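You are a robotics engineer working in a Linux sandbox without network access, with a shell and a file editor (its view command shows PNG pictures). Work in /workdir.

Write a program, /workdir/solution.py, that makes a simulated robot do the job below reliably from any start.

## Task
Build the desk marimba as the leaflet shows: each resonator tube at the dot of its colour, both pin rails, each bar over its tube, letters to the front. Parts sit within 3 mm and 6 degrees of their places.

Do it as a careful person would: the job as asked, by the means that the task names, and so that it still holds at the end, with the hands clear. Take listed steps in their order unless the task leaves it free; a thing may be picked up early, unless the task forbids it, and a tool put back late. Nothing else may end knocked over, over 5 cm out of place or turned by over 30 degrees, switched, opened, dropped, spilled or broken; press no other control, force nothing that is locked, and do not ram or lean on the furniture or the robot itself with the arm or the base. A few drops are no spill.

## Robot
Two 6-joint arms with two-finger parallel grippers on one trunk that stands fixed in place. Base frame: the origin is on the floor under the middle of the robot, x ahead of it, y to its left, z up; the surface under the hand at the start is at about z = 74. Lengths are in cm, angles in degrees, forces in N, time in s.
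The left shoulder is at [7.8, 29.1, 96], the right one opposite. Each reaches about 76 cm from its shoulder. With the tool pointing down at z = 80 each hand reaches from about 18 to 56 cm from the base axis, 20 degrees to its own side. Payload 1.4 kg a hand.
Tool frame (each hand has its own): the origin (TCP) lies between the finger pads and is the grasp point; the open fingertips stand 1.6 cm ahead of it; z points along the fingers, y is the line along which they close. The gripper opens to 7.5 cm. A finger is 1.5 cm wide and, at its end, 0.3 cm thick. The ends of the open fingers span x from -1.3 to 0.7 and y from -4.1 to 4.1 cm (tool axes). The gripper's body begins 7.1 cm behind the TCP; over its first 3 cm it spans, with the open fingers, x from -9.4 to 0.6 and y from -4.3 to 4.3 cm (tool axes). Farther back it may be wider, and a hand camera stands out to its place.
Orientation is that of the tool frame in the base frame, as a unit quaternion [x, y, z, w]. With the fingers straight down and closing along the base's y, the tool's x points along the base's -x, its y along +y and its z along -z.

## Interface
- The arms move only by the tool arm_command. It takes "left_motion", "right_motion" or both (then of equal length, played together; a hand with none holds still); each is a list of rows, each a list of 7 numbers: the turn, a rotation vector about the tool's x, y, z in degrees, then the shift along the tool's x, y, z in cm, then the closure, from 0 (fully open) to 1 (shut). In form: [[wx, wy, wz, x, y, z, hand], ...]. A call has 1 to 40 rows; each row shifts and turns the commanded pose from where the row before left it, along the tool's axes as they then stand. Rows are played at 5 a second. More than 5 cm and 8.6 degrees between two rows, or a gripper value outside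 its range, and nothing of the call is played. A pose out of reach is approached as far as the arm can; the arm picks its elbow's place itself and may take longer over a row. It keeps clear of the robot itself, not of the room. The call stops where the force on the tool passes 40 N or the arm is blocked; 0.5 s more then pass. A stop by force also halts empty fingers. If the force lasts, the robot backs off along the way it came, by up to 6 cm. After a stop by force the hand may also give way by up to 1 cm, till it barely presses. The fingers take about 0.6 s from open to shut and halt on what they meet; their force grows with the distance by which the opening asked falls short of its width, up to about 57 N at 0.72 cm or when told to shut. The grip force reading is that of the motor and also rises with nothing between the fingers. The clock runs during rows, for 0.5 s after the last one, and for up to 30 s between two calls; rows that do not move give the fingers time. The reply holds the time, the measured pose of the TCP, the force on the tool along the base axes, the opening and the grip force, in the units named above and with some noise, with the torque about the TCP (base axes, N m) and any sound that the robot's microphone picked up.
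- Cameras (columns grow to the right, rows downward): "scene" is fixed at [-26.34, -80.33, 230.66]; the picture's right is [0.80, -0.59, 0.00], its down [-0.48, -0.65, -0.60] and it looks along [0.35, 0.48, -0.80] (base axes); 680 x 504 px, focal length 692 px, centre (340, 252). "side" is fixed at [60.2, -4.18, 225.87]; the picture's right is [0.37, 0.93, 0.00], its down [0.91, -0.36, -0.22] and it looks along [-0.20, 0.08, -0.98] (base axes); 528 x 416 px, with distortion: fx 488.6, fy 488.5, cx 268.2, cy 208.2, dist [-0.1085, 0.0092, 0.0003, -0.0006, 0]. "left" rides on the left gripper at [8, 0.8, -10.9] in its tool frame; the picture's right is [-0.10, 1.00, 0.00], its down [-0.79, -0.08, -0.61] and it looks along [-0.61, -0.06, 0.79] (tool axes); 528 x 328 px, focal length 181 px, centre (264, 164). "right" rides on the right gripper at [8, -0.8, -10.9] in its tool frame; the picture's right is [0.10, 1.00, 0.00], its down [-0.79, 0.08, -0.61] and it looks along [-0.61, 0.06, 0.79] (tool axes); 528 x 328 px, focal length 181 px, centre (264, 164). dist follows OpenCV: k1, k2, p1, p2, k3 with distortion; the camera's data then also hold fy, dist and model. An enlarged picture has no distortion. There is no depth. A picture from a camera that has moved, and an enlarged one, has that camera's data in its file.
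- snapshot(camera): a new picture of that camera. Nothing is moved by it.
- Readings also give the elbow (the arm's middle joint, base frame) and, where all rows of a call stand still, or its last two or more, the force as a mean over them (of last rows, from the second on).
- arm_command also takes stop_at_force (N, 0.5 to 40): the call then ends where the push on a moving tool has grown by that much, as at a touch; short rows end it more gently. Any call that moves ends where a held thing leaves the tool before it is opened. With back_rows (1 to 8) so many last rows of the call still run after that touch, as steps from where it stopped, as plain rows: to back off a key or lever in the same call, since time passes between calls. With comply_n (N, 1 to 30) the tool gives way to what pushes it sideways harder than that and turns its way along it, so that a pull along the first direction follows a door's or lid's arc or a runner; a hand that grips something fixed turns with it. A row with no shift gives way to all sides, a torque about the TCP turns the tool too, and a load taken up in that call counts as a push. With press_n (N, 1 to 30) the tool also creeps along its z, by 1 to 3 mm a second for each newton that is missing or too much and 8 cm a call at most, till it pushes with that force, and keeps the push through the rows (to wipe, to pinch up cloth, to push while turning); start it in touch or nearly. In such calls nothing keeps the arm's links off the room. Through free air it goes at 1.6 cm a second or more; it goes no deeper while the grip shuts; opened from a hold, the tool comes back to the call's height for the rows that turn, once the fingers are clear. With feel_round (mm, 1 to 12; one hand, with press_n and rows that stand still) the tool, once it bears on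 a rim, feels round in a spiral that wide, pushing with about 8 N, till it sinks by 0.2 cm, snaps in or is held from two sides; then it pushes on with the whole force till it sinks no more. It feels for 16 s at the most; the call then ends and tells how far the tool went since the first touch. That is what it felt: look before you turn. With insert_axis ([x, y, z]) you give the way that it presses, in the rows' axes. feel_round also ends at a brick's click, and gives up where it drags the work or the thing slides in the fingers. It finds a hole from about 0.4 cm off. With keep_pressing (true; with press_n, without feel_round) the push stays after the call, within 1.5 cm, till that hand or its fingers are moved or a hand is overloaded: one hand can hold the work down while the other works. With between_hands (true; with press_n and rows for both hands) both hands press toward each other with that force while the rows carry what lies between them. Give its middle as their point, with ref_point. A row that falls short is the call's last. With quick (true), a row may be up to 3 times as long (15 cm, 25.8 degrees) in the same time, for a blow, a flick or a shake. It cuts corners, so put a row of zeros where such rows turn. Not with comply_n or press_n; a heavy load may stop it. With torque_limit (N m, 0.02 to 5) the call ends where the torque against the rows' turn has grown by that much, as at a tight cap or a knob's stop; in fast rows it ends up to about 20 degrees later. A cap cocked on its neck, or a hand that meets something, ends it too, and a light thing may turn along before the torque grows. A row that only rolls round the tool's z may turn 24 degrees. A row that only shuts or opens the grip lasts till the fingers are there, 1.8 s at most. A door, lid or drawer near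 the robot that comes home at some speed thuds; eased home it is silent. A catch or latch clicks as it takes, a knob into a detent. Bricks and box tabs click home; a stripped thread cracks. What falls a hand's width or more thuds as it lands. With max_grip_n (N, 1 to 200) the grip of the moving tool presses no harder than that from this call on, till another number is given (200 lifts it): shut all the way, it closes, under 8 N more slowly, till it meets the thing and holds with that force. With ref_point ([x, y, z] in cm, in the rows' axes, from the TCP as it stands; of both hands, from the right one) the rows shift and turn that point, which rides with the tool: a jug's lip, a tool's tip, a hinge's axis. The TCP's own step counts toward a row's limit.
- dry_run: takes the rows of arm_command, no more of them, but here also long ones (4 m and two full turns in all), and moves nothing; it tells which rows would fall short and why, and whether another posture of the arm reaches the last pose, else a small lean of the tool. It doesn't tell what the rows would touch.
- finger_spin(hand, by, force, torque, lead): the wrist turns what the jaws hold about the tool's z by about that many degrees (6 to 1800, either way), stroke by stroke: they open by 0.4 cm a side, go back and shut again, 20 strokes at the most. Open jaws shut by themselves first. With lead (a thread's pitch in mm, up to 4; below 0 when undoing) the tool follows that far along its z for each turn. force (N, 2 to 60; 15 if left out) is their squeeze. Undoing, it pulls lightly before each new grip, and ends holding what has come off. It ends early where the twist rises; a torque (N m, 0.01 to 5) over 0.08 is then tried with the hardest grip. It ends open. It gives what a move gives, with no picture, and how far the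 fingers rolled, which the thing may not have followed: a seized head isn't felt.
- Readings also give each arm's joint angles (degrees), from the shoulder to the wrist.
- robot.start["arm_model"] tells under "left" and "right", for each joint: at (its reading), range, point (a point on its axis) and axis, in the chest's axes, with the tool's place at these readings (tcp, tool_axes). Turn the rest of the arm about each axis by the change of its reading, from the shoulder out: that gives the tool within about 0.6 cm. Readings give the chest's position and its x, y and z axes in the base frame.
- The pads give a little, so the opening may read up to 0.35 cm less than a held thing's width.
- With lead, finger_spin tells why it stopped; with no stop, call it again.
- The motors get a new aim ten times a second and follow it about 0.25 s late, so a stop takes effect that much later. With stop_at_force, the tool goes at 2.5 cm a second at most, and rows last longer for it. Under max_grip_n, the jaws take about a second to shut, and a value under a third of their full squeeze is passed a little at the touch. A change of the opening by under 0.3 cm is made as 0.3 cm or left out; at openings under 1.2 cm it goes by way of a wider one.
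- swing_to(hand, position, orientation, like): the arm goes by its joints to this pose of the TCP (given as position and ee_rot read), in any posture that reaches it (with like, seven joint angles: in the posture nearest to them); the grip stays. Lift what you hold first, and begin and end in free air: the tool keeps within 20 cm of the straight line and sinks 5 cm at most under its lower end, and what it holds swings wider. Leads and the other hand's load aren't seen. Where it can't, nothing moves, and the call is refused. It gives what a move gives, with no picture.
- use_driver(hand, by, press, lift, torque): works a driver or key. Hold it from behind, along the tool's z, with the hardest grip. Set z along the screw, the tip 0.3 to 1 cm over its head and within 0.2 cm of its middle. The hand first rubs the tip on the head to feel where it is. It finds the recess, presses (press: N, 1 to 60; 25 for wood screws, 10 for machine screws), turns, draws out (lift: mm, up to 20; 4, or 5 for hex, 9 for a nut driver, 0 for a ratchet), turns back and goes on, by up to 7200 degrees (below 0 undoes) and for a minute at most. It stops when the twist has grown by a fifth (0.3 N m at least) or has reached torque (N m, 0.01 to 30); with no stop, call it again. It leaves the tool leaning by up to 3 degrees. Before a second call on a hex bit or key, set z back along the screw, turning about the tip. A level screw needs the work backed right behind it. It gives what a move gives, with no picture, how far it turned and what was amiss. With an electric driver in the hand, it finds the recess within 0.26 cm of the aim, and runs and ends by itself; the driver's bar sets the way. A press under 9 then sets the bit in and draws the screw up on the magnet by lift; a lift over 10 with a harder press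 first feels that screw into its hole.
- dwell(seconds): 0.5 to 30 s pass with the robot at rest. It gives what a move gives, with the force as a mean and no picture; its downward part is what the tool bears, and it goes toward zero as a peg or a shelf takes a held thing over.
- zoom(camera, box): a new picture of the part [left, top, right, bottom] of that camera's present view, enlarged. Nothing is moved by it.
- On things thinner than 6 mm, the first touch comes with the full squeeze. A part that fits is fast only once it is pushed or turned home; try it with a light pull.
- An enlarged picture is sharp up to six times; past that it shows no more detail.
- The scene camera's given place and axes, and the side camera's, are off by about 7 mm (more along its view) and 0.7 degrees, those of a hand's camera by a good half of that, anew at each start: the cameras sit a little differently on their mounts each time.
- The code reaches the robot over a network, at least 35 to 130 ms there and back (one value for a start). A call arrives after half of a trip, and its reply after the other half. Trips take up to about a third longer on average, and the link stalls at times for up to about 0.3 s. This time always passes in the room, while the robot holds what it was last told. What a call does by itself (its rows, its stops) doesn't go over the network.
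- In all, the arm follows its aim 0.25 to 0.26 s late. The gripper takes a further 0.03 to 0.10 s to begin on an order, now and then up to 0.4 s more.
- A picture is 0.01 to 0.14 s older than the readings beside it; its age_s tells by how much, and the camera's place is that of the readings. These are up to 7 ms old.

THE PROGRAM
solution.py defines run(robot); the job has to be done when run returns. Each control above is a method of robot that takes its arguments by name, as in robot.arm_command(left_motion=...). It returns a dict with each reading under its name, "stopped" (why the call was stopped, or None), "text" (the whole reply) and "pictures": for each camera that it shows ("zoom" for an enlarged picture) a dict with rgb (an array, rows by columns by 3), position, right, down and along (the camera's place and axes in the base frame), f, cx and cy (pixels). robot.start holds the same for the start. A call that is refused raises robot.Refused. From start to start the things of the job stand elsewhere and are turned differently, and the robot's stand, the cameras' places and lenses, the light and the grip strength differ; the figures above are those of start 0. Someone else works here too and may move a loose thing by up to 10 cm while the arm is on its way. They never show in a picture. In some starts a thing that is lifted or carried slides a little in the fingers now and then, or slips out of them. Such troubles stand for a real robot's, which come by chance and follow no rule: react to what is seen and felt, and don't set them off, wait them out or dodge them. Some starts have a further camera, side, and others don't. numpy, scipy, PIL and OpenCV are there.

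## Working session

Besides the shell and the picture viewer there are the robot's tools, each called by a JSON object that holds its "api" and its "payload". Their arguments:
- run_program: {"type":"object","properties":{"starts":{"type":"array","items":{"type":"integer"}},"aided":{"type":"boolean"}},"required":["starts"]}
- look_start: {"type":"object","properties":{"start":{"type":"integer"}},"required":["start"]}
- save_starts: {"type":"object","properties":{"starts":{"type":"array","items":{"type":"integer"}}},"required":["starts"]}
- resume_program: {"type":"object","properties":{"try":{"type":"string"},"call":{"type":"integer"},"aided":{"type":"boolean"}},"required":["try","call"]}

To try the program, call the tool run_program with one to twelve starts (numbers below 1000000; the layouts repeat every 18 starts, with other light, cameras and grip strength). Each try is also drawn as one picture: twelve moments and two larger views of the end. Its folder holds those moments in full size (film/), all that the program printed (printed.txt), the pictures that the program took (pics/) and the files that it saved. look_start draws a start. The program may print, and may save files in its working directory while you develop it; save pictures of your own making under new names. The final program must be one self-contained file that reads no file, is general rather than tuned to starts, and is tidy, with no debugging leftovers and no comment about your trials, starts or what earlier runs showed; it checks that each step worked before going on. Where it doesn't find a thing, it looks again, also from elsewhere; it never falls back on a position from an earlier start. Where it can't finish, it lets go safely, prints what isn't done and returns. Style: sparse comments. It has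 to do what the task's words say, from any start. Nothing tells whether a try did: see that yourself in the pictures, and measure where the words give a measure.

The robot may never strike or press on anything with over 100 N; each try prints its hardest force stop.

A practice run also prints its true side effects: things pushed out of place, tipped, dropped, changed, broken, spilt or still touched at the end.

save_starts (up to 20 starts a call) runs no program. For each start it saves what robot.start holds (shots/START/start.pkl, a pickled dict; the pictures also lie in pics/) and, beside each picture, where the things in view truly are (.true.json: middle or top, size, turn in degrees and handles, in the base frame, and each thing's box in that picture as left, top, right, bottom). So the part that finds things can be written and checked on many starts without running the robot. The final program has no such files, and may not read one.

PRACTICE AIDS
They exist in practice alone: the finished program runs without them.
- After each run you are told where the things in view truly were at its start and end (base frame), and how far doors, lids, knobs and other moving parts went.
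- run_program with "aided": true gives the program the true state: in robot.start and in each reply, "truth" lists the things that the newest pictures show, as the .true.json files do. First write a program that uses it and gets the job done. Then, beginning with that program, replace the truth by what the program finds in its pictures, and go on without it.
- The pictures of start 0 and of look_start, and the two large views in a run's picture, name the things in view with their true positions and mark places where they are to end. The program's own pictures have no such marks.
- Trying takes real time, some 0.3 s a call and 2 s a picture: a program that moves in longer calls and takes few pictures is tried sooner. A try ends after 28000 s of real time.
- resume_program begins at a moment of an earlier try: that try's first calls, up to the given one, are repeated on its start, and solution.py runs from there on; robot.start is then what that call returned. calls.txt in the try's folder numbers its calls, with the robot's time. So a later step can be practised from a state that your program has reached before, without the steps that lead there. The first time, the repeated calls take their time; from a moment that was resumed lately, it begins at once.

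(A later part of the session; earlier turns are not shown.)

{"api": "run_program", "payload": {"starts": [0,1,2,3,4,6,7,9,10,11,12,13], "aided": true}}

```text
start 0: the program ran to its end; ended at 626 s after 373 calls; force stops 0; side effects: none; picture: runs/020_start0/film.png
truly, at the start (base frame, cm): marimba frame middle [44.8, 10.1, 78.9], turned 86.0 degrees; resonator tube middle [17.8, 45.5, 77.7], turned -97.0 degrees; tone bar middle [39.0, -20.8, 74.7], turned -90.0 degrees; resonator tube middle [32.1, -14.3, 77.2], turned -78.0 degrees; tone bar middle [38.1, 40.0, 74.7], turned -89.0 degrees; resonator tube middle [23.5, 33.5, 76.8], turned -90.0 degrees; tone bar middle [42.7, 45.8, 74.7], turned -88.0 degrees; resonator tube middle [30.9, -30.7, 76.6], turned -103.0 degrees; tone bar middle [39.7, -38.0, 74.7], turned -97.0 degrees; resonator tube middle [21.6, 53.2, 76.3], turned -123.0 degrees; tone bar middle [45.3, -14.0, 74.7], turned -84.0 degrees; resonator tube middle [20.8, -16.0, 76.0], turned -78.0 degrees; tone bar middle [43.2, 55.6, 74.7], turned -77.0 degrees; resonator tube middle [25.9, 45.8, 75.7], turned -69.0 degrees; tone bar middle [35.2, 34.6, 74.7], turned -90.0 degrees; resonator tube middle [19.5, -24.7, 75.6], turned -95.0 degrees
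truly, at the end (base frame, cm): marimba frame middle [44.8, 10.1, 78.9], turned 86.0 degrees; resonator tube middle [43.9, -4.2, 79.1], turned 132.0 degrees; tone bar middle [39.0, -20.8, 74.7], turned -90.0 degrees; resonator tube middle [44.2, -0.2, 79.6], turned 85.0 degrees; tone bar middle [38.1, 40.0, 74.7], turned -89.0 degrees; resonator tube middle [44.5, 4.0, 80.0], turned -130.0 degrees; tone bar middle [42.7, 45.8, 74.7], turned -88.0 degrees; resonator tube middle [35.0, -27.1, 75.6], turned 126.0 degrees; tone bar middle [39.7, -38.0, 74.7], turned -97.0 degrees; resonator tube middle [21.6, 53.2, 76.3], turned -123.0 degrees; tone bar middle [45.3, -14.0, 74.7], turned -84.0 degrees; resonator tube middle [20.8, -16.0, 76.0], turned -78.0 degrees; tone bar middle [43.2, 55.6, 74.7], turned -77.0 degrees; resonator tube middle [25.9, 45.8, 75.7], turned -69.0 degrees; tone bar middle [35.2, 34.6, 74.7], turned -90.0 degrees; resonator tube middle [19.5, -24.7, 75.6], turned -95.0 degrees
red tube: the red tube slipped out
red tube: the red tube is not where it was
orange tube: the orange tube slipped out
green tube: the green tube slipped out
green tube: -0.053333333333333455 is not a number from 0 to 1
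While letting go: -0.053333333333333455 is not a number from 0 to 1
While letting go: -0.053333333333333455 is not a number from 0 to 1
While letting go: -0.053333333333333455 is not a number from 0 to 1
While letting go: -0.053333333333333455 is not a number from 0 to 1
green tube: -0.053333333333333455 is not a number from 0 to 1
teal tube: -0.053333333333333455 is not a number from 0 to 1
teal tube: -0.053333333333333455 is not a number from 0 to 1
blue tube: -0.053333333333333455 is not a number from 0 to 1
blue tube: -0.053333333333333455 is not a number from 0 to 1
purple tube: -0.053333333333333455 is not a number from 0 to 1
purple tube: -0.053333333333333455 is not a number from 0 to 1
pink tube: -0.053333333333333455 is not a number from 0 to 1
While letting go: -0.053333333333333455 is not a number from 0 to 1
While letting go: -0.053333333333333455 is not a number from 0 to 1
While letting go: -0.053333333333333455 is not a number from 0 to 1
While letting go: -0.053333333333333455 is not a number from 0 to 1
pink tube: -0.053333333333333455 is not a number from 0 to 1
Stopped: -0.053333333333333455 is not a number from 0 to 1
The right hand is not parked: -0.053333333333333455 is not a number from 0 to 1
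Not in place: green tube, teal tube, blue tube, purple tube, pink tube, rear rail, front r

start 1: the program ran to its end; ended at 1000 s after 632 calls; force stops 0; side effects: none; picture: runs/020_start1/film.png
truly, at the start (base frame, cm): marimba frame middle [47.0, 4.7, 78.9], turned -93.0 degrees; resonator tube middle [34.9, 47.9, 77.7], turned -92.0 degrees; tone bar middle [45.9, -26.4, 74.7], turned -86.0 degrees; resonator tube middle [22.9, -17.6, 77.2], turned -100.0 degrees; tone bar middle [46.2, 33.7, 74.7], turned -89.0 degrees; resonator tube middle [25.4, 28.5, 76.8], turned -107.0 degrees; tone bar middle [47.2, 41.1, 74.7], turned -90.0 degrees; resonator tube middle [23.8, -41.7, 76.6], turned -65.0 degrees; tone bar middle [44.8, -41.0, 74.7], turned -79.0 degrees; resonator tube middle [30.8, 40.6, 76.3], turned -75.0 degrees; tone bar middle [44.2, -18.5, 74.7], turned -95.0 degrees; resonator tube middle [31.2, -21.3, 76.0], turned -74.0 degrees; tone bar middle [48.3, 48.2, 74.7], turned -87.0 degrees; resonator tube middle [32.7, 28.0, 75.7], turned -100.0 degrees; tone bar middle [44.5, 28.5, 74.7], turned -90.0 degrees; resonator tube middle [26.8, -34.7, 75.6], turned -102.0 degrees
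truly, at the end (base frame, cm): marimba frame middle [47.0, 4.7, 78.9], turned -93.0 degrees; resonator tube middle [47.5, 19.2, 79.1], turned 164.0 degrees; tone bar middle [45.9, -26.5, 74.7], turned -86.0 degrees; resonator tube middle [47.5, 15.0, 79.6], turned -33.0 degrees; tone bar middle [46.2, 33.7, 74.7], turned -89.0 degrees; resonator tube middle [47.2, 10.9, 80.0], turned -122.0 degrees; tone bar middle [47.2, 41.1, 74.7], turned -90.0 degrees; resonator tube middle [47.1, 6.8, 80.1], turned -6.0 degrees; tone bar middle [44.8, -41.0, 74.7], turned -79.0 degrees; resonator tube middle [47.0, 2.8, 80.5], turned -170.0 degrees; tone bar middle [44.2, -18.5, 74.7], turned -95.0 degrees; resonator tube middle [46.7, -1.4, 80.8], turned 69.0 degrees; tone bar middle [48.3, 48.2, 74.7], turned -87.0 degrees; resonator tube middle [46.6, -5.6, 81.0], turned -120.0 degrees; tone bar middle [44.5, 28.5, 74.7], turned -90.0 degrees; resonator tube middle [46.2, -9.7, 81.2], turned -10.0 degrees
orange tube: the orange tube slipped out
green tube: the green tube slipped out
blue tube: the blue tube slipped out
pink tube: the pink tube slipped out
Not in place: rear rail, front rail, red bar, orange bar, yellow bar, green bar, teal bar,

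start 2: the program ran to its end; ended at 179 s after 153 calls; force stops 0; side effects: none; picture: runs/020_start2/film.png
truly, at the start (base frame, cm): marimba frame middle [47.3, -4.7, 78.9], turned -90.0 degrees; resonator tube middle [30.7, 31.5, 77.7], turned -95.0 degrees; tone bar middle [56.5, -36.2, 74.7], turned -93.0 degrees; resonator tube middle [28.0, -30.2, 77.2], turned -76.0 degrees; tone bar middle [51.7, 25.0, 74.7], turned -94.0 degrees; resonator tube middle [38.5, 18.0, 76.8], turned -84.0 degrees; tone bar middle [49.3, 31.7, 74.7], turned -90.0 degrees; resonator tube middle [39.3, -55.1, 76.6], turned -58.0 degrees; tone bar middle [59.6, -50.7, 74.7], turned -89.0 degrees; resonator tube middle [30.5, 37.3, 76.3], turned -60.0 degrees; tone bar middle [51.5, -28.1, 74.7], turned -98.0 degrees; resonator tube middle [34.6, -32.8, 76.0], turned -109.0 degrees; tone bar middle [47.1, 39.6, 74.7], turned -109.0 degrees; resonator tube middle [29.6, 21.7, 75.7], turned -94.0 degrees; tone bar middle [54.1, 19.1, 74.7], turned -90.0 degrees; resonator tube middle [34.2, -41.2, 75.6], turned -96.0 degrees
truly, at the end (base frame, cm): marimba frame middle [47.3, -4.7, 78.9], turned -90.0 degrees; resonator tube middle [47.2, 9.6, 79.1], turned -156.0 degrees; tone bar middle [56.5, -36.2, 74.7], turned -93.0 degrees; resonator tube middle [36.0, -30.0, 75.7], turned -84.0 degrees; tone bar middle [51.7, 25.0, 74.7], turned -94.0 degrees; resonator tube middle [38.5, 18.0, 76.8], turned -84.0 degrees; tone bar middle [49.3, 31.7, 74.7], turned -90.0 degrees; resonator tube middle [39.3, -55.1, 76.6], turned -58.0 degrees; tone bar middle [59.6, -50.7, 74.7], turned -89.0 degrees; resonator tube middle [30.5, 37.3, 76.3], turned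 -60.0 degrees; tone bar middle [51.5, -28.1, 74.7], turned -98.0 degrees; resonator tube middle [35.0, -33.2, 76.0], turned -111.0 degrees; tone bar middle [47.1, 39.6, 74.7], turned -109.0 degrees; resonator tube middle [29.6, 21.7, 75.7], turned -94.0 degrees; tone bar middle [54.1, 19.1, 74.7], turned -90.0 degrees; resonator tube middle [34.2, -41.2, 75.6], turned -96.0 degrees
orange tube: the orange tube slipped out
orange tube: -0.21333333333333337 is not a number from 0 to 1
While letting go: -0.21333333333333337 is not a number from 0 to 1
While letting go: -0.21333333333333337 is not a number from 0 to 1
While letting go: -0.21333333333333337 is not a number from 0 to 1
While letting go: -0.21333333333333337 is not a number from 0 to 1
orange tube: -0.21333333333333337 is not a number from 0 to 1
yellow tube: -0.21333333333333337 is not a number from 0 to 1
yellow tube: -0.21333333333333337 is not a number from 0 to 1
green tube: -0.21333333333333337 is not a number from 0 to 1
While letting go: -0.21333333333333337 is not a number from 0 to 1
While letting go: -0.21333333333333337 is not a number from 0 to 1
While letting go: -0.21333333333333337 is not a number from 0 to 1
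While letting go: -0.21333333333333337 is not a number from 0 to 1
green tube: -0.21333333333333337 is not a number from 0 to 1
teal tube: -0.21333333333333337 is not a number from 0 to 1
teal tube: -0.21333333333333337 is not a number from 0 to 1
blue tube: -0.21333333333333337 is not a number from 0 to 1
While letting go: -0.21333333333333337 is not a number from 0 to 1
While letting go: -0.21333333333333337 is not a number from 0 to 1
While letting go: -0.21333333333333337 is not a number from 0 to 1
While letting go: -0.21333333333333337 is not a number from 0 to 1
blue tube: -0.21333333333333337 is not a number from 0 to 1
purple tube: -0.21333333333333337 is not a number from 0 to 1
While letting go: -0.21333333333333337 is not a number from 0 to 1
While letting go: -0.21333333333333337 is not a number from 0 to 1
While letting go: -0.21333333333333337 is not a number from 0 to 1
While letting go: -0.21333333333333337 is not a number from 0 to 1
purple tube: -0.21333333333333337 is not a number from 0 to 1
pink tube: -0.21333333333333337 is not a number from 0 to 1
While letting go: -0.21333333333333337 is not a number from 0 to 1
While letting go: -0.21333333333333337 is not a number from 0 to 1
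While letting go: -0.21333333333333337 is not a number from 0 to 1
While letting go: -0.21333333333333337 is not a number from 0 to 1
pink tube: -0.21333333333333337 is not a number from 0 to 1
Stopped: -0.21333333333333337 is not a number from 0 to 1
The right hand is not parked: -0.21333333333333337 is not a number from 0 to 1
Not in place: orange tube, yellow tube, green tube, teal tube, blue tube, purple tube, pin

start 3: the program ran to its end; ended at 1095 s after 721 calls; force stops 0; side effects: none; picture: runs/020_start3/film.png
truly, at the start (base frame, cm): marimba frame middle [50.0, 16.1, 78.9], turned -88.0 degrees; resonator tube middle [22.8, 53.1, 77.7], turned -99.0 degrees; tone bar middle [43.5, -16.2, 74.7], turned -90.0 degrees; resonator tube middle [27.3, -15.2, 77.2], turned -88.0 degrees; tone bar middle [46.7, 45.2, 74.7], turned -92.0 degrees; resonator tube middle [29.1, 37.0, 76.8], turned -99.0 degrees; tone bar middle [44.4, 51.6, 74.7], turned -87.0 degrees; resonator tube middle [24.0, -32.0, 76.6], turned -92.0 degrees; tone bar middle [43.2, -29.0, 74.7], turned -100.0 degrees; resonator tube middle [38.4, 58.1, 76.3], turned -64.0 degrees; tone bar middle [50.0, -10.1, 74.7], turned -96.0 degrees; resonator tube middle [27.0, -8.4, 76.0], turned -98.0 degrees; tone bar middle [51.3, 58.6, 74.7], turned -98.0 degrees; resonator tube middle [25.1, 45.4, 75.7], turned -80.0 degrees; tone bar middle [44.5, 38.5, 74.7], turned -90.0 degrees; resonator tube middle [27.1, -23.7, 75.6], turned -77.0 degrees
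truly, at the end (base frame, cm): marimba frame middle [50.0, 16.1, 78.9], turned -88.0 degrees; resonator tube middle [49.4, 30.5, 79.1], turned 109.0 degrees; tone bar middle [43.5, -16.3, 74.7], turned -90.0 degrees; resonator tube middle [49.6, 26.4, 79.6], turned -82.0 degrees; tone bar middle [46.7, 45.2, 74.7], turned -92.0 degrees; resonator tube middle [49.9, 22.3, 80.0], turned -179.0 degrees; tone bar middle [44.4, 51.6, 74.7], turned -87.0 degrees; resonator tube middle [49.9, 18.1, 80.1], turned -141.0 degrees; tone bar middle [43.2, -29.0, 74.7], turned -100.0 degrees; resonator tube middle [50.0, 14.1, 80.5], turned 78.0 degrees; tone bar middle [50.0, -10.1, 74.7], turned -96.0 degrees; resonator tube middle [50.3, 10.1, 80.8], turned -86.0 degrees; tone bar middle [51.3, 58.6, 74.7], turned -98.0 degrees; resonator tube middle [50.3, 5.9, 81.0], turned -131.0 degrees; tone bar middle [44.5, 38.5, 74.7], turned -90.0 degrees; resonator tube middle [50.6, 1.8, 81.2], turned -120.0 degrees
red tube: the red tube slipped out
green tube: the green tube slipped out
teal tube: the teal tube slipped out
purple tube: the purple tube slipped out
pink tube: the pink tube slipped out
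Not in place: rear rail, front rail, red bar, orange bar, yellow bar, green bar, teal bar,

start 4: the program ran to its end; ended at 1285 s after 826 calls; force stops 0; side effects: dm tube7 on the floor; picture: runs/020_start4/film.png
truly, at the start (base frame, cm): marimba frame middle [42.2, 9.0, 78.9], turned -82.0 degrees; resonator tube middle [22.9, 45.8, 77.7], turned -59.0 degrees; tone bar middle [43.2, -22.4, 74.7], turned -90.0 degrees; resonator tube middle [29.2, -20.8, 77.2], turned -97.0 degrees; tone bar middle [37.7, 39.2, 74.7], turned -86.0 degrees; resonator tube middle [18.1, 35.3, 76.8], turned -88.0 degrees; tone bar middle [41.2, 46.9, 74.7], turned -92.0 degrees; resonator tube middle [24.4, -35.5, 76.6], turned -111.0 degrees; tone bar middle [41.1, -36.2, 74.7], turned -117.0 degrees; resonator tube middle [22.8, 54.7, 76.3], turned -76.0 degrees; tone bar middle [45.0, -15.1, 74.7], turned -89.0 degrees; resonator tube middle [23.1, -14.8, 76.0], turned -99.0 degrees; tone bar middle [40.1, 55.9, 74.7], turned -97.0 degrees; resonator tube middle [23.9, 39.4, 75.7], turned -91.0 degrees; tone bar middle [35.3, 32.3, 74.7], turned -90.0 degrees; resonator tube middle [21.8, -28.5, 75.6], turned -102.0 degrees
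truly, at the end (base frame, cm): marimba frame middle [42.3, 9.1, 78.9], turned -82.0 degrees; resonator tube middle [40.2, 23.1, 79.1], turned -157.0 degrees; tone bar middle [43.2, -22.4, 74.7], turned -90.0 degrees; resonator tube middle [40.9, 19.3, 79.6], turned -78.0 degrees; tone bar middle [37.7, 39.2, 74.7], turned -86.0 degrees; resonator tube middle [41.3, 15.1, 80.0], turned 168.0 degrees; tone bar middle [41.2, 46.9, 74.7], turned -92.0 degrees; resonator tube middle [41.9, 11.2, 80.1], turned -95.0 degrees; tone bar middle [41.1, -36.2, 74.7], turned -117.0 degrees; resonator tube middle [42.6, 7.0, 80.5], turned 101.0 degrees; tone bar middle [45.0, -15.1, 74.7], turned -89.0 degrees; resonator tube middle [43.0, 2.8, 80.8], turned -97.0 degrees; tone bar middle [40.1, 55.9, 74.7], turned -97.0 degrees; resonator tube middle [-17.5, 18.9, 1.7], turned 120.0 degrees; tone bar middle [35.3, 32.3, 74.7], turned -90.0 degrees; resonator tube middle [44.2, -5.1, 81.2], turned 40.0 degrees
green tube: the green tube slipped out
green tube: the green tube is not where it was
teal tube: the teal tube slipped out
teal tube: no way to take the teal tube to its place
purple tube: the purple tube slipped out
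pink tube: the pink tube slipped out
Stopped: a step of the leaflet could not be finished
Not in place: purple tube, rear rail, front rail, red bar, orange bar, yellow bar, green b

start 6: the program ran to its end; ended at 1164 s after 688 calls; force stops 0; side effects: none; picture: runs/020_start6/film.png
truly, at the start (base frame, cm): marimba frame middle [44.9, 4.6, 78.9], turned -112.0 degrees; resonator tube middle [23.4, 42.2, 77.7], turned -99.0 degrees; tone bar middle [42.4, -26.5, 74.7], turned -88.0 degrees; resonator tube middle [19.4, -24.8, 77.2], turned -99.0 degrees; tone bar middle [41.0, 34.1, 74.7], turned -89.0 degrees; resonator tube middle [22.7, 29.3, 76.8], turned -73.0 degrees; tone bar middle [40.7, 41.4, 74.7], turned -97.0 degrees; resonator tube middle [24.6, -39.0, 76.6], turned -92.0 degrees; tone bar middle [46.0, -39.5, 74.7], turned -104.0 degrees; resonator tube middle [24.0, 50.9, 76.3], turned -54.0 degrees; tone bar middle [37.9, -20.5, 74.7], turned -86.0 degrees; resonator tube middle [19.6, -19.1, 76.0], turned -104.0 degrees; tone bar middle [43.8, 52.0, 74.7], turned -96.0 degrees; resonator tube middle [17.8, 35.5, 75.7], turned -99.0 degrees; tone bar middle [40.8, 28.1, 74.7], turned -91.0 degrees; resonator tube middle [22.2, -33.0, 75.6], turned -86.0 degrees
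truly, at the end (base frame, cm): marimba frame middle [44.9, 4.7, 78.9], turned -112.0 degrees; resonator tube middle [50.3, 18.1, 79.1], turned -18.0 degrees; tone bar middle [42.4, -26.5, 74.7], turned -88.0 degrees; resonator tube middle [48.8, 14.1, 79.6], turned 53.0 degrees; tone bar middle [41.0, 34.2, 74.7], turned -89.0 degrees; resonator tube middle [47.4, 10.4, 80.0], turned -63.0 degrees; tone bar middle [40.7, 41.4, 74.7], turned -97.0 degrees; resonator tube middle [45.8, 6.5, 80.1], turned 43.0 degrees; tone bar middle [46.0, -39.5, 74.7], turned -104.0 degrees; resonator tube middle [44.1, 2.9, 80.5], turned -65.0 degrees; tone bar middle [37.9, -20.5, 74.7], turned -86.0 degrees; resonator tube middle [42.5, -1.1, 80.8], turned -162.0 degrees; tone bar middle [43.8, 52.0, 74.7], turned -96.0 degrees; resonator tube middle [41.0, -4.9, 81.0], turned 49.0 degrees; tone bar middle [40.8, 28.1, 74.7], turned -91.0 degrees; resonator tube middle [39.7, -8.6, 81.2], turned -4.0 degrees
red tube: the red tube slipped out
teal tube: the teal tube slipped out
purple tube: the purple tube slipped out
pink tube: the pink tube slipped out
Not in place: rear rail, front rail, red bar, orange bar, yellow bar, green bar, teal bar,

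start 7: the program ran to its end; ended at 342 s after 252 calls; force stops 0; side effects: none; picture: runs/020_start7/film.png
truly, at the start (base frame, cm): marimba frame middle [37.7, 1.0, 78.9], turned -90.0 degrees; resonator tube middle [23.0, 37.0, 77.7], turned -105.0 degrees; tone bar middle [47.7, -30.3, 74.7], turned -95.0 degrees; resonator tube middle [29.6, -30.0, 77.2], turned -83.0 degrees; tone bar middle [45.9, 28.9, 74.7], turned -91.0 degrees; resonator tube middle [22.2, 23.5, 76.8], turned -102.0 degrees; tone bar middle [38.8, 35.4, 74.7], turned -88.0 degrees; resonator tube middle [22.3, -44.4, 76.6], turned -77.0 degrees; tone bar middle [36.6, -44.2, 74.7], turned -99.0 degrees; resonator tube middle [19.3, 45.9, 76.3], turned -60.0 degrees; tone bar middle [36.7, -22.9, 74.7], turned -89.0 degrees; resonator tube middle [18.5, -24.2, 76.0], turned -95.0 degrees; tone bar middle [41.1, 46.4, 74.7], turned -122.0 degrees; resonator tube middle [24.6, 30.2, 75.7], turned -125.0 degrees; tone bar middle [38.6, 23.3, 74.7], turned -91.0 degrees; resonator tube middle [21.1, -38.1, 75.6], turned -65.0 degrees
truly, at the end (base frame, cm): marimba frame middle [37.7, 1.0, 78.9], turned -90.0 degrees; resonator tube middle [37.5, 15.3, 79.1], turned -143.0 degrees; tone bar middle [47.7, -30.3, 74.7], turned -95.0 degrees; resonator tube middle [33.7, -32.4, 75.7], turned -120.0 degrees; tone bar middle [45.9, 28.9, 74.7], turned -91.0 degrees; resonator tube middle [22.2, 23.5, 76.8], turned -102.0 degrees; tone bar middle [38.8, 35.4, 74.7], turned -88.0 degrees; resonator tube middle [22.3, -44.4, 76.6], turned -77.0 degrees; tone bar middle [36.6, -44.2, 74.7], turned -99.0 degrees; resonator tube middle [19.3, 45.9, 76.3],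 turned -60.0 degrees; tone bar middle [36.7, -22.9, 74.7], turned -89.0 degrees; resonator tube middle [18.5, -24.2, 76.0], turned -95.0 degrees; tone bar middle [41.1, 46.4, 74.7], turned -122.0 degrees; resonator tube middle [24.6, 30.2, 75.7], turned -125.0 degrees; tone bar middle [38.6, 23.3, 74.7], turned -91.0 degrees; resonator tube middle [21.1, -38.1, 75.6], turned -65.0 degrees
red tube: the red tube has shifted in the fingers
orange tube: the orange tube slipped out
orange tube: -0.21333333333333337 is not a number from 0 to 1
While letting go: -0.21333333333333337 is not a number from 0 to 1
While letting go: -0.21333333333333337 is not a number from 0 to 1
While letting go: -0.21333333333333337 is not a number from 0 to 1
While letting go: -0.21333333333333337 is not a number from 0 to 1
orange tube: -0.21333333333333337 is not a number from 0 to 1
yellow tube: -0.21333333333333337 is not a number from 0 to 1
yellow tube: -0.21333333333333337 is not a number from 0 to 1
green tube: -0.21333333333333337 is not a number from 0 to 1
While letting go: -0.21333333333333337 is not a number from 0 to 1
While letting go: -0.21333333333333337 is not a number from 0 to 1
While letting go: -0.21333333333333337 is not a number from 0 to 1
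While letting go: -0.21333333333333337 is not a number from 0 to 1
green tube: -0.21333333333333337 is not a number from 0 to 1
teal tube: -0.21333333333333337 is not a number from 0 to 1
teal tube: -0.21333333333333337 is not a number from 0 to 1
blue tube: -0.21333333333333337 is not a number from 0 to 1
While letting go: -0.21333333333333337 is not a number from 0 to 1
While letting go: -0.21333333333333337 is not a number from 0 to 1
While letting go: -0.21333333333333337 is not a number from 0 to 1
While letting go: -0.21333333333333337 is not a number from 0 to 1
blue tube: -0.21333333333333337 is not a number from 0 to 1
purple tube: -0.21333333333333337 is not a number from 0 to 1
purple tube: -0.21333333333333337 is not a number from 0 to 1
pink tube: -0.21333333333333337 is not a number from 0 to 1
While letting go: -0.21333333333333337 is not a number from 0 to 1
While letting go: -0.21333333333333337 is not a number from 0 to 1
While letting go: -0.21333333333333337 is not a number from 0 to 1
While letting go: -0.21333333333333337 is not a number from 0 to 1
pink tube: -0.21333333333333337 is not a number from 0 to 1
Stopped: -0.21333333333333337 is not a number from 0 to 1
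The right hand is not parked: -0.21333333333333337 is not a number from 0 to 1
Not in place: orange tube, yellow tube, green tube, teal tube, blue tube, purple tube, pin

start 9: the program ran to its end; ended at 277 s after 204 calls; force stops 0; side effects: none; picture: runs/020_start9/film.png
truly, at the start (base frame, cm): marimba frame middle [47.8, -1.9, 78.9], turned -91.0 degrees; resonator tube middle [23.8, 36.2, 77.7], turned -101.0 degrees; tone bar middle [45.5, -30.1, 74.7], turned -91.0 degrees; resonator tube middle [23.1, -33.2, 77.2], turned -82.0 degrees; tone bar middle [52.2, 29.7, 74.7], turned -83.0 degrees; resonator tube middle [30.3, 23.7, 76.8], turned -91.0 degrees; tone bar middle [44.2, 36.5, 74.7], turned -89.0 degrees; resonator tube middle [38.9, -45.2, 76.6], turned -97.0 degrees; tone bar middle [55.1, -47.3, 74.7], turned -113.0 degrees; resonator tube middle [30.1, 35.6, 76.3], turned -113.0 degrees; tone bar middle [45.6, -24.4, 74.7], turned -87.0 degrees; resonator tube middle [32.0, -22.2, 76.0], turned -86.0 degrees; tone bar middle [44.8, 45.6, 74.7], turned -76.0 degrees; resonator tube middle [23.0, 25.4, 75.7], turned -96.0 degrees; tone bar middle [47.3, 22.0, 74.7], turned -84.0 degrees; resonator tube middle [24.8, -39.6, 75.6], turned -113.0 degrees
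truly, at the end (base frame, cm): marimba frame middle [47.8, -1.9, 78.9], turned -91.0 degrees; resonator tube middle [48.1, 12.5, 79.1], turned 87.0 degrees; tone bar middle [45.5, -30.1, 74.7], turned -91.0 degrees; resonator tube middle [22.2, -24.7, 75.7], turned -134.0 degrees; tone bar middle [52.2, 29.7, 74.7], turned -83.0 degrees; resonator tube middle [30.3, 23.7, 76.8], turned -91.0 degrees; tone bar middle [44.2, 36.5, 74.7], turned -89.0 degrees; resonator tube middle [38.9, -45.2, 76.6], turned -97.0 degrees; tone bar middle [55.1, -47.3, 74.7], turned -113.0 degrees; resonator tube middle [30.1, 35.6, 76.3], turned -113.0 degrees; tone bar middle [45.6, -24.4, 74.7], turned -87.0 degrees; resonator tube middle [32.0, -22.2, 76.0], turned -86.0 degrees; tone bar middle [44.8, 45.6, 74.7], turned -76.0 degrees; resonator tube middle [23.0, 25.4, 75.7], turned -96.0 degrees; tone bar middle [47.3, 22.0, 74.7], turned -84.0 degrees; resonator tube middle [24.8, -39.6, 75.6], turned -113.0 degrees
red tube: the red tube slipped out
orange tube: the orange tube slipped out
orange tube: -0.21333333333333337 is not a number from 0 to 1
While letting go: -0.21333333333333337 is not a number from 0 to 1
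While letting go: -0.21333333333333337 is not a number from 0 to 1
While letting go: -0.21333333333333337 is not a number from 0 to 1
While letting go: -0.21333333333333337 is not a number from 0 to 1
orange tube: -0.21333333333333337 is not a number from 0 to 1
yellow tube: -0.21333333333333337 is not a number from 0 to 1
yellow tube: -0.21333333333333337 is not a number from 0 to 1
green tube: -0.21333333333333337 is not a number from 0 to 1
While letting go: -0.21333333333333337 is not a number from 0 to 1
While letting go: -0.21333333333333337 is not a number from 0 to 1
While letting go: -0.21333333333333337 is not a number from 0 to 1
While letting go: -0.21333333333333337 is not a number from 0 to 1
green tube: -0.21333333333333337 is not a number from 0 to 1
teal tube: -0.21333333333333337 is not a number from 0 to 1
teal tube: -0.21333333333333337 is not a number from 0 to 1
blue tube: -0.21333333333333337 is not a number from 0 to 1
While letting go: -0.21333333333333337 is not a number from 0 to 1
While letting go: -0.21333333333333337 is not a number from 0 to 1
While letting go: -0.21333333333333337 is not a number from 0 to 1
While letting go: -0.21333333333333337 is not a number from 0 to 1
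blue tube: -0.21333333333333337 is not a number from 0 to 1
purple tube: -0.21333333333333337 is not a number from 0 to 1
purple tube: -0.21333333333333337 is not a number from 0 to 1
pink tube: -0.21333333333333337 is not a number from 0 to 1
While letting go: -0.21333333333333337 is not a number from 0 to 1
While letting go: -0.21333333333333337 is not a number from 0 to 1
While letting go: -0.21333333333333337 is not a number from 0 to 1
While letting go: -0.21333333333333337 is not a number from 0 to 1
pink tube: -0.21333333333333337 is not a number from 0 to 1
Stopped: -0.21333333333333337 is not a number from 0 to 1
The right hand is not parked: -0.21333333333333337 is not a number from 0 to 1
Not in place: orange tube, yellow tube, green tube, teal tube, blue tube, purple tube, pin

start 10: the program ran to its end; ended at 997 s after 613 calls; force stops 0; side effects: none; picture: runs/020_start10/film.png
truly, at the start (base frame, cm): marimba frame middle [48.6, -0.5, 78.9], turned -84.0 degrees; resonator tube middle [34.5, 33.7, 77.7], turned -95.0 degrees; tone bar middle [42.7, -31.3, 74.7], turned -94.0 degrees; resonator tube middle [22.8, -24.1, 77.2], turned -84.0 degrees; tone bar middle [48.6, 30.0, 74.7], turned -91.0 degrees; resonator tube middle [34.0, 25.5, 76.8], turned -94.0 degrees; tone bar middle [49.2, 36.3, 74.7], turned -89.0 degrees; resonator tube middle [27.9, -48.1, 76.6], turned -124.0 degrees; tone bar middle [48.1, -44.1, 74.7], turned -79.0 degrees; resonator tube middle [24.8, 42.1, 76.3], turned -126.0 degrees; tone bar middle [42.6, -23.3, 74.7], turned -89.0 degrees; resonator tube middle [28.6, -24.7, 76.0], turned -102.0 degrees; tone bar middle [49.8, 46.4, 74.7], turned -80.0 degrees; resonator tube middle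 [28.0, 24.6, 75.7], turned -96.0 degrees; tone bar middle [50.4, 22.6, 74.7], turned -89.0 degrees; resonator tube middle [25.5, -38.1, 75.6], turned -53.0 degrees
truly, at the end (base frame, cm): marimba frame middle [48.6, -0.5, 78.9], turned -84.0 degrees; resonator tube middle [47.0, 13.9, 79.1], turned -160.0 degrees; tone bar middle [42.7, -31.3, 74.7], turned -94.0 degrees; resonator tube middle [47.5, 9.8, 79.6], turned -115.0 degrees; tone bar middle [48.6, 30.0, 74.7], turned -91.0 degrees; resonator tube middle [47.9, 5.7, 80.0], turned -146.0 degrees; tone bar middle [49.2, 36.3, 74.7], turned -89.0 degrees; resonator tube middle [48.3, 1.6, 80.1], turned -82.0 degrees; tone bar middle [48.1, -44.1, 74.7], turned -79.0 degrees; resonator tube middle [48.9, -2.5, 80.5], turned -170.0 degrees; tone bar middle [42.6, -23.3, 74.7], turned -89.0 degrees; resonator tube middle [49.2, -6.7, 80.8], turned -93.0 degrees; tone bar middle [49.8, 46.4, 74.7], turned -80.0 degrees; resonator tube middle [49.8, -10.7, 81.0], turned 146.0 degrees; tone bar middle [50.4, 22.6, 74.7], turned -89.0 degrees; resonator tube middle [50.1, -14.8, 81.2], turned -93.0 degrees
green tube: the green tube slipped out
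teal tube: the teal tube slipped out
purple tube: the purple tube slipped out
pink tube: the pink tube slipped out
Not in place: rear rail, front rail, red bar, orange bar, yellow bar, green bar, teal bar,

start 11: the program ran to its end; ended at 1424 s after 839 calls; force stops 1, the hardest at 56 N; side effects: none; picture: runs/020_start11/film.png
truly, at the start (base frame, cm): marimba frame middle [44.4, 0.7, 78.9], turned -102.0 degrees; resonator tube middle [19.6, 36.2, 77.7], turned -80.0 degrees; tone bar middle [41.1, -30.2, 74.7], turned -94.0 degrees; resonator tube middle [25.5, -31.4, 77.2], turned -77.0 degrees; tone bar middle [40.1, 30.5, 74.7], turned -88.0 degrees; resonator tube middle [27.6, 24.2, 76.8], turned -97.0 degrees; tone bar middle [37.5, 36.9, 74.7], turned -94.0 degrees; resonator tube middle [34.1, -47.4, 76.6], turned -86.0 degrees; tone bar middle [50.3, -45.4, 74.7], turned -84.0 degrees; resonator tube middle [26.5, 45.7, 76.3], turned -83.0 degrees; tone bar middle [42.5, -23.2, 74.7], turned -92.0 degrees; resonator tube middle [26.1, -23.5, 76.0], turned -101.0 degrees; tone bar middle [41.6, 47.6, 74.7], turned -105.0 degrees; resonator tube middle [19.6, 25.8, 75.7], turned -83.0 degrees; tone bar middle [40.0, 24.9, 74.7], turned -90.0 degrees; resonator tube middle [27.0, -39.9, 75.6], turned -74.0 degrees
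truly, at the end (base frame, cm): marimba frame middle [44.4, 0.7, 78.9], turned -102.0 degrees; resonator tube middle [23.6, 35.7, 77.7], turned -87.0 degrees; tone bar middle [41.1, -30.2, 74.7], turned -94.0 degrees; resonator tube middle [46.5, 10.7, 79.6], turned -82.0 degrees; tone bar middle [40.1, 30.5, 74.7], turned -88.0 degrees; resonator tube middle [45.7, 6.8, 80.0], turned -169.0 degrees; tone bar middle [37.5, 36.9, 74.7], turned -94.0 degrees; resonator tube middle [44.8, 2.7, 80.1], turned -7.0 degrees; tone bar middle [50.3, -45.4, 74.7], turned -84.0 degrees; resonator tube middle [43.9, -1.4, 80.5], turned -90.0 degrees; tone bar middle [42.5, -23.2, 74.7], turned -92.0 degrees; resonator tube middle [43.0, -5.4, 80.8], turned -62.0 degrees; tone bar middle [41.6, 47.6, 74.7], turned -105.0 degrees; resonator tube middle [42.2, -9.2, 81.0], turned -50.0 degrees; tone bar middle [40.0, 24.9, 74.7], turned -90.0 degrees; resonator tube middle [41.5, -13.3, 81.2], turned 46.0 degrees
red tube: the red tube slipped out
red tube: the red tube is not where it was
red tube: the red tube is not where it was
red tube: the red tube is not where it was
red tube: the red tube is not where it was
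teal tube: the teal tube slipped out
blue tube: the blue tube slipped out
purple tube: the left arm was stopped: stopped in row 4 (left hand): the force on the tool
purple tube: the purple tube slipped out
purple tube: the right arm was stopped: stopped in row 6 (right hand): the arm was blocked
purple tube: the purple tube is not where it was
red tube: the red tube is not where it was
red tube: the red tube is not where it was
red tube: the red tube is not where it was
red tube: the red tube is not where it was
red tube: the red tube is not where it was
red tube: the red tube is not where it was
red tube: the red tube is not where it was
red tube: the red tube is not where it was
red tube: the red tube is not where it was
red tube: the red tube is not where it was
Stopped: a step of the leaflet could not be finished
Not in place: red tube, rear rail, front rail, red bar, orange bar, yellow bar, green bar,

start 12: the program ran to its end; ended at 1110 s after 697 calls; force stops 0; side effects: dm tube8 on the floor; picture: runs/020_start12/film.png
truly, at the start (base frame, cm): marimba frame middle [47.9, -0.7, 78.9], turned -87.0 degrees; resonator tube middle [23.9, 36.3, 77.7], turned -86.0 degrees; tone bar middle [45.5, -31.1, 74.7], turned -85.0 degrees; resonator tube middle [23.0, -22.6, 77.2], turned -80.0 degrees; tone bar middle [44.3, 29.7, 74.7], turned -93.0 degrees; resonator tube middle [30.0, 22.8, 76.8], turned -70.0 degrees; tone bar middle [42.7, 35.8, 74.7], turned -91.0 degrees; resonator tube middle [33.4, -44.5, 76.6], turned -70.0 degrees; tone bar middle [47.6, -45.3, 74.7], turned -103.0 degrees; resonator tube middle [32.3, 42.2, 76.3], turned -79.0 degrees; tone bar middle [50.0, -23.3, 74.7], turned -89.0 degrees; resonator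 tube middle [35.4, -20.7, 76.0], turned -106.0 degrees; tone bar middle [45.9, 43.7, 74.7], turned -86.0 degrees; resonator tube middle [26.7, 29.5, 75.7], turned -114.0 degrees; tone bar middle [48.6, 23.8, 74.7], turned -93.0 degrees; resonator tube middle [30.4, -38.0, 75.6], turned -83.0 degrees
truly, at the end (base frame, cm): marimba frame middle [47.9, -0.6, 78.9], turned -87.0 degrees; resonator tube middle [47.2, 13.7, 79.1], turned -132.0 degrees; tone bar middle [45.5, -31.1, 74.7], turned -85.0 degrees; resonator tube middle [47.4, 9.7, 79.6], turned -42.0 degrees; tone bar middle [44.3, 29.7, 74.7], turned -93.0 degrees; resonator tube middle [47.6, 5.6, 80.0], turned -85.0 degrees; tone bar middle [42.7, 35.8, 74.7], turned -91.0 degrees; resonator tube middle [47.7, 1.3, 80.1], turned 16.0 degrees; tone bar middle [47.6, -45.3, 74.7], turned -103.0 degrees; resonator tube middle [48.1, -2.6, 80.5], turned 30.0 degrees; tone bar middle [50.0, -23.3, 74.7], turned -89.0 degrees; resonator tube middle [48.1, -6.8, 80.8], turned 63.0 degrees; tone bar middle [45.9, 43.7, 74.7], turned -86.0 degrees; resonator tube middle [48.3, -10.9, 81.0], turned 94.0 degrees; tone bar middle [48.6, 23.8, 74.7], turned -93.0 degrees; resonator tube middle [-56.4, 3.9, 1.6], turned 74.0 degrees
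teal tube: the teal tube slipped out
blue tube: the blue tube slipped out
purple tube: the purple tube slipped out
pink tube: the pink tube slipped out
Stopped: a step of the leaflet could not be finished
Not in place: pink tube, rear rail, front rail, red bar, orange bar, yellow bar, green bar

start 13: the program ran to its end; ended at 413 s after 279 calls; force stops 0; side effects: none; picture: runs/020_start13/film.png
truly, at the start (base frame, cm): marimba frame middle [39.8, 9.8, 78.9], turned -94.0 degrees; resonator tube middle [21.0, 47.4, 77.7], turned -89.0 degrees; tone bar middle [44.1, -21.1, 74.7], turned -85.0 degrees; resonator tube middle [27.4, -21.2, 77.2], turned -91.0 degrees; tone bar middle [40.0, 39.0, 74.7], turned -88.0 degrees; resonator tube middle [19.5, 30.5, 76.8], turned -104.0 degrees; tone bar middle [37.5, 46.5, 74.7], turned -94.0 degrees; resonator tube middle [28.0, -38.5, 76.6], turned -112.0 degrees; tone bar middle [47.8, -33.5, 74.7], turned -94.0 degrees; resonator tube middle [18.0, 54.4, 76.3], turned -103.0 degrees; tone bar middle [48.2, -13.8, 74.7], turned -94.0 degrees; resonator tube middle [32.1, -14.5, 76.0], turned -82.0 degrees; tone bar middle [37.4, 55.0, 74.7], turned -73.0 degrees; resonator tube middle [22.5, 37.5, 75.7], turned -76.0 degrees; tone bar middle [39.5, 33.5, 74.7], turned -90.0 degrees; resonator tube middle [20.0, -25.9, 75.6], turned -127.0 degrees
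truly, at the end (base frame, cm): marimba frame middle [39.8, 9.8, 78.9], turned -94.0 degrees; resonator tube middle [40.7, 24.2, 79.1], turned -77.0 degrees; tone bar middle [44.1, -21.1, 74.7], turned -85.0 degrees; resonator tube middle [40.5, 19.9, 79.6], turned -137.0 degrees; tone bar middle [40.0, 39.0, 74.7], turned -88.0 degrees; resonator tube middle [23.9, 28.4, 76.5], turned -99.0 degrees; tone bar middle [37.5, 46.5, 74.7], turned -94.0 degrees; resonator tube middle [28.0, -38.5, 76.6], turned -112.0 degrees; tone bar middle [47.8, -33.5, 74.7], turned -94.0 degrees; resonator tube middle [18.0, 54.4, 76.3], turned -103.0 degrees; tone bar middle [48.2, -13.8, 74.7], turned -94.0 degrees; resonator tube middle [32.1, -14.5, 76.0], turned -82.0 degrees; tone bar middle [37.4, 55.0, 74.7], turned -73.0 degrees; resonator tube middle [19.9, 37.1, 75.7], turned -93.0 degrees; tone bar middle [39.5, 33.5, 74.7], turned -90.0 degrees; resonator tube middle [20.0, -25.9, 75.6], turned -127.0 degrees
red tube: the red tube slipped out
red tube: the red tube slipped out
yellow tube: the yellow tube slipped out
yellow tube: -0.026666666666666616 is not a number from 0 to 1
While letting go: -0.026666666666666616 is not a number from 0 to 1
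While letting go: -0.026666666666666616 is not a number from 0 to 1
While letting go: -0.026666666666666616 is not a number from 0 to 1
While letting go: -0.026666666666666616 is not a number from 0 to 1
yellow tube: -0.026666666666666616 is not a number from 0 to 1
green tube: -0.026666666666666616 is not a number from 0 to 1
green tube: -0.026666666666666616 is not a number from 0 to 1
teal tube: -0.026666666666666616 is not a number from 0 to 1
While letting go: -0.026666666666666616 is not a number from 0 to 1
While letting go: -0.026666666666666616 is not a number from 0 to 1
While letting go: -0.026666666666666616 is not a number from 0 to 1
While letting go: -0.026666666666666616 is not a number from 0 to 1
teal tube: -0.026666666666666616 is not a number from 0 to 1
blue tube: -0.026666666666666616 is not a number from 0 to 1
blue tube: -0.026666666666666616 is not a number from 0 to 1
purple tube: -0.026666666666666616 is not a number from 0 to 1
While letting go: -0.026666666666666616 is not a number from 0 to 1
While letting go: -0.026666666666666616 is not a number from 0 to 1
While letting go: -0.026666666666666616 is not a number from 0 to 1
While letting go: -0.026666666666666616 is not a number from 0 to 1
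purple tube: -0.026666666666666616 is not a number from 0 to 1
pink tube: -0.026666666666666616 is not a number from 0 to 1
pink tube: -0.026666666666666616 is not a number from 0 to 1
Stopped: -0.026666666666666616 is not a number from 0 to 1
The left hand is not parked: -0.026666666666666616 is not a number from 0 to 1
Not in place: yellow tube, green tube, teal tube, blue tube, purple tube, pink tube, rear
```

```bash
cd /workdir; dev/lg 20_11 0 130 200 '!!|TEXT|plan|observe.*red tube' | sed -E 's/\| (frame|[a-z]+ rail|[a-z]+ bar|(yellow|purple|teal) tube)[^|]*//g'; dev/lg 20_11 330 620 200 '!!|TEXT|plan purple'; dev/lg 20_4 0 2000 150 '!!|TEXT|plan purple'; dev/lg 20_12 0 2000 150 '!!|TEXT|plan pink'
```

```text
28 observe left level [-.65 3.64 -.57] | red tube 1.00/88 [.63 -3.52 -.33] 
51 plan red tube 0 left (20.0 36.6 81.6 y-15 t-10 r0) makeshift 0 totals [3.27]
54 observe left level [.06 .05 .1] | red tube 1.00/37 [.04 .56 .] 
56 observe left level [-.92 .5 -.03] | red tube 1.00/46 [.33 .42 .07] 
58 observe left level [-. .38 .21] | red tube 1.00/58 [-.09 .16 .06] 
62 !! DROP red tube 5 29
63 TEXT heard: thud
63 !! red tube: the red tube slipped out
78 observe left level [.17 -.29 -.19] | red tube .80/33 [-19.13 -19.71 20.97]
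78 plan red tube 2 left (52.7 16.9 90.6 y-29 t19 r8) makeshift 0 totals [7.41]
82 !! red tube: the red tube is not where it was
91 observe left level [.16 -.13 -.07] | red tube .94/32 [-
91 plan red tube 2 left (52.2 16.3 90.2 y-1 t26 r20) makeshift 0 totals [7.35]
95 !! red tube: the red tube is not where it was
104 observe left level [.03 -.22 -.1] | red tube .81/32 [-20.11 -21.22 21.42]
104 plan red tube 2 left (51.9 18.1 91.1 y-42 t16 r1) makeshift 0 totals [8.97]
108 !! red tube: the red tube is not where it was
117 observe left level [.13 -.09 -.09] | red tube .77/46 [-18.98 -19.15 20.97]
117 plan red tube 2 left (52.4 16.6 90.5 y-10 t24 r17) makeshift 0 totals [10.3]
121 !! red tube: the red tube is not where it was
122 plan orange tube 0 right (25.6 -30.9 80.6 y-72 t34 r0) makeshift 0 totals [4.67]
129 plan orange tube 0 right (32.3 -35.9 80.6 y41 t34 r0) makeshift 0 totals [4.37]
433 !! DROP blue tube 6 18
434 TEXT heard: thud
434 !! blue tube: the blue tube slipped out
490 plan purple tube 0 left (19.7 27.9 77.7 y24 t-20 r0) makeshift 0 totals [10.15]
500 TEXT stopped in row 4 (left hand): the force on the tool passed its limit at 56 N (the readings are from after the stop); the commanded pose is now the measured one
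500 !! purple tube: the left arm was stopped: stopped in row 4 (left hand): the force on the tool passed its limit at 56 N (the readings are from after the stop); the commanded pose is now the measure
506 plan purple tube 0 left (19.1 26.5 77.7 y20 t-20 r0) makeshift 0 totals [16.81]
518 !! DROP purple tube 10 23
519 !! purple tube: the purple tube slipped out
531 plan purple tube 1 right (24.4 10.9 77.2 y88 t10 r0) makeshift 2 totals [60.82 65.64 18.66]
556 plan purple tube 1 right (35.0 6.4 76.8 y57 t34 r0) makeshift 0 totals [3.85 15.6 15.22]
575 TEXT the right forearm leant on something, up to 13 N
575 TEXT stopped in row 6 (right hand): the arm was blocked; the commanded pose is now the measured one
575 !! purple tube: the right arm was stopped: stopped in row 6 (right hand): the arm was blocked; the commanded pose is now the measured one
576 TEXT the right forearm leant on something, up to 5 N
590 plan purple tube 1 left (34.6 12.7 76.8 y-118 t34 r0) makeshift 0 totals [4.84 15.84 15.6]
594 !! purple tube: the purple tube is not where it was
599 plan purple tube 1 right (35.0 12.0 76.8 y53 t34 r0) makeshift 0 totals [4.64 15.69 15.23]
175 !! DROP green tube 5 37
176 TEXT heard: thud
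176 !! green tube: the green tube slipped out
194 !! green tube: the green tube is not where it was
264 !! DROP teal tube 2 26
265 !! teal tube: the teal tube slipped out
314 !! teal tube: no way to take the teal tube to its place
343 plan purple tube 0 left (24.1 38.8 77.7 y98 t20 r-0) makeshift 0 totals [1.99]
353 !! DROP purple tube 1 36
354 TEXT heard: thud, thud, thud
354 !! purple tube: the purple tube slipped out
450 !! DROP pink tube 1 21
451 !! pink tube: the pink tube slipped out
825 !! Stopped: a step of the leaflet could not be finished
826 !! Not in place: purple tube, rear rail, front rail, red bar, orange bar, yellow bar, green bar, teal bar, blue bar, purple bar, pink bar
192 !! DROP teal tube 11 27
193 TEXT heard: thud
193 !! teal tube: the teal tube slipped out
271 !! DROP blue tube 9 18
272 TEXT heard: thud
272 !! blue tube: the blue tube slipped out
322 TEXT the right forearm leant on something, up to 7 N
323 TEXT the right forearm leant on something, up to 5 N
324 TEXT the right forearm leant on something, up to 6 N
384 !! DROP purple tube 12 24
385 TEXT heard: thud
385 TEXT stopped in row 8 (left hand): the held thing left the tool; the commanded pose is now the measured one
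385 !! purple tube: the purple tube slipped out
448 plan pink tube 0 right (29.0 -37.9 77.5 y-43 t10 r0) makeshift 0 totals [.87]
458 !! DROP pink tube 19 32
459 TEXT heard: thud, thud, thud, thud
459 !! pink tube: the pink tube slipped out
696 !! Stopped: a step of the leaflet could not be finished
697 !! Not in place: pink tube, rear rail, front rail, red bar, orange bar, yellow bar, green bar, teal bar, blue bar, purple bar, pink bar
```

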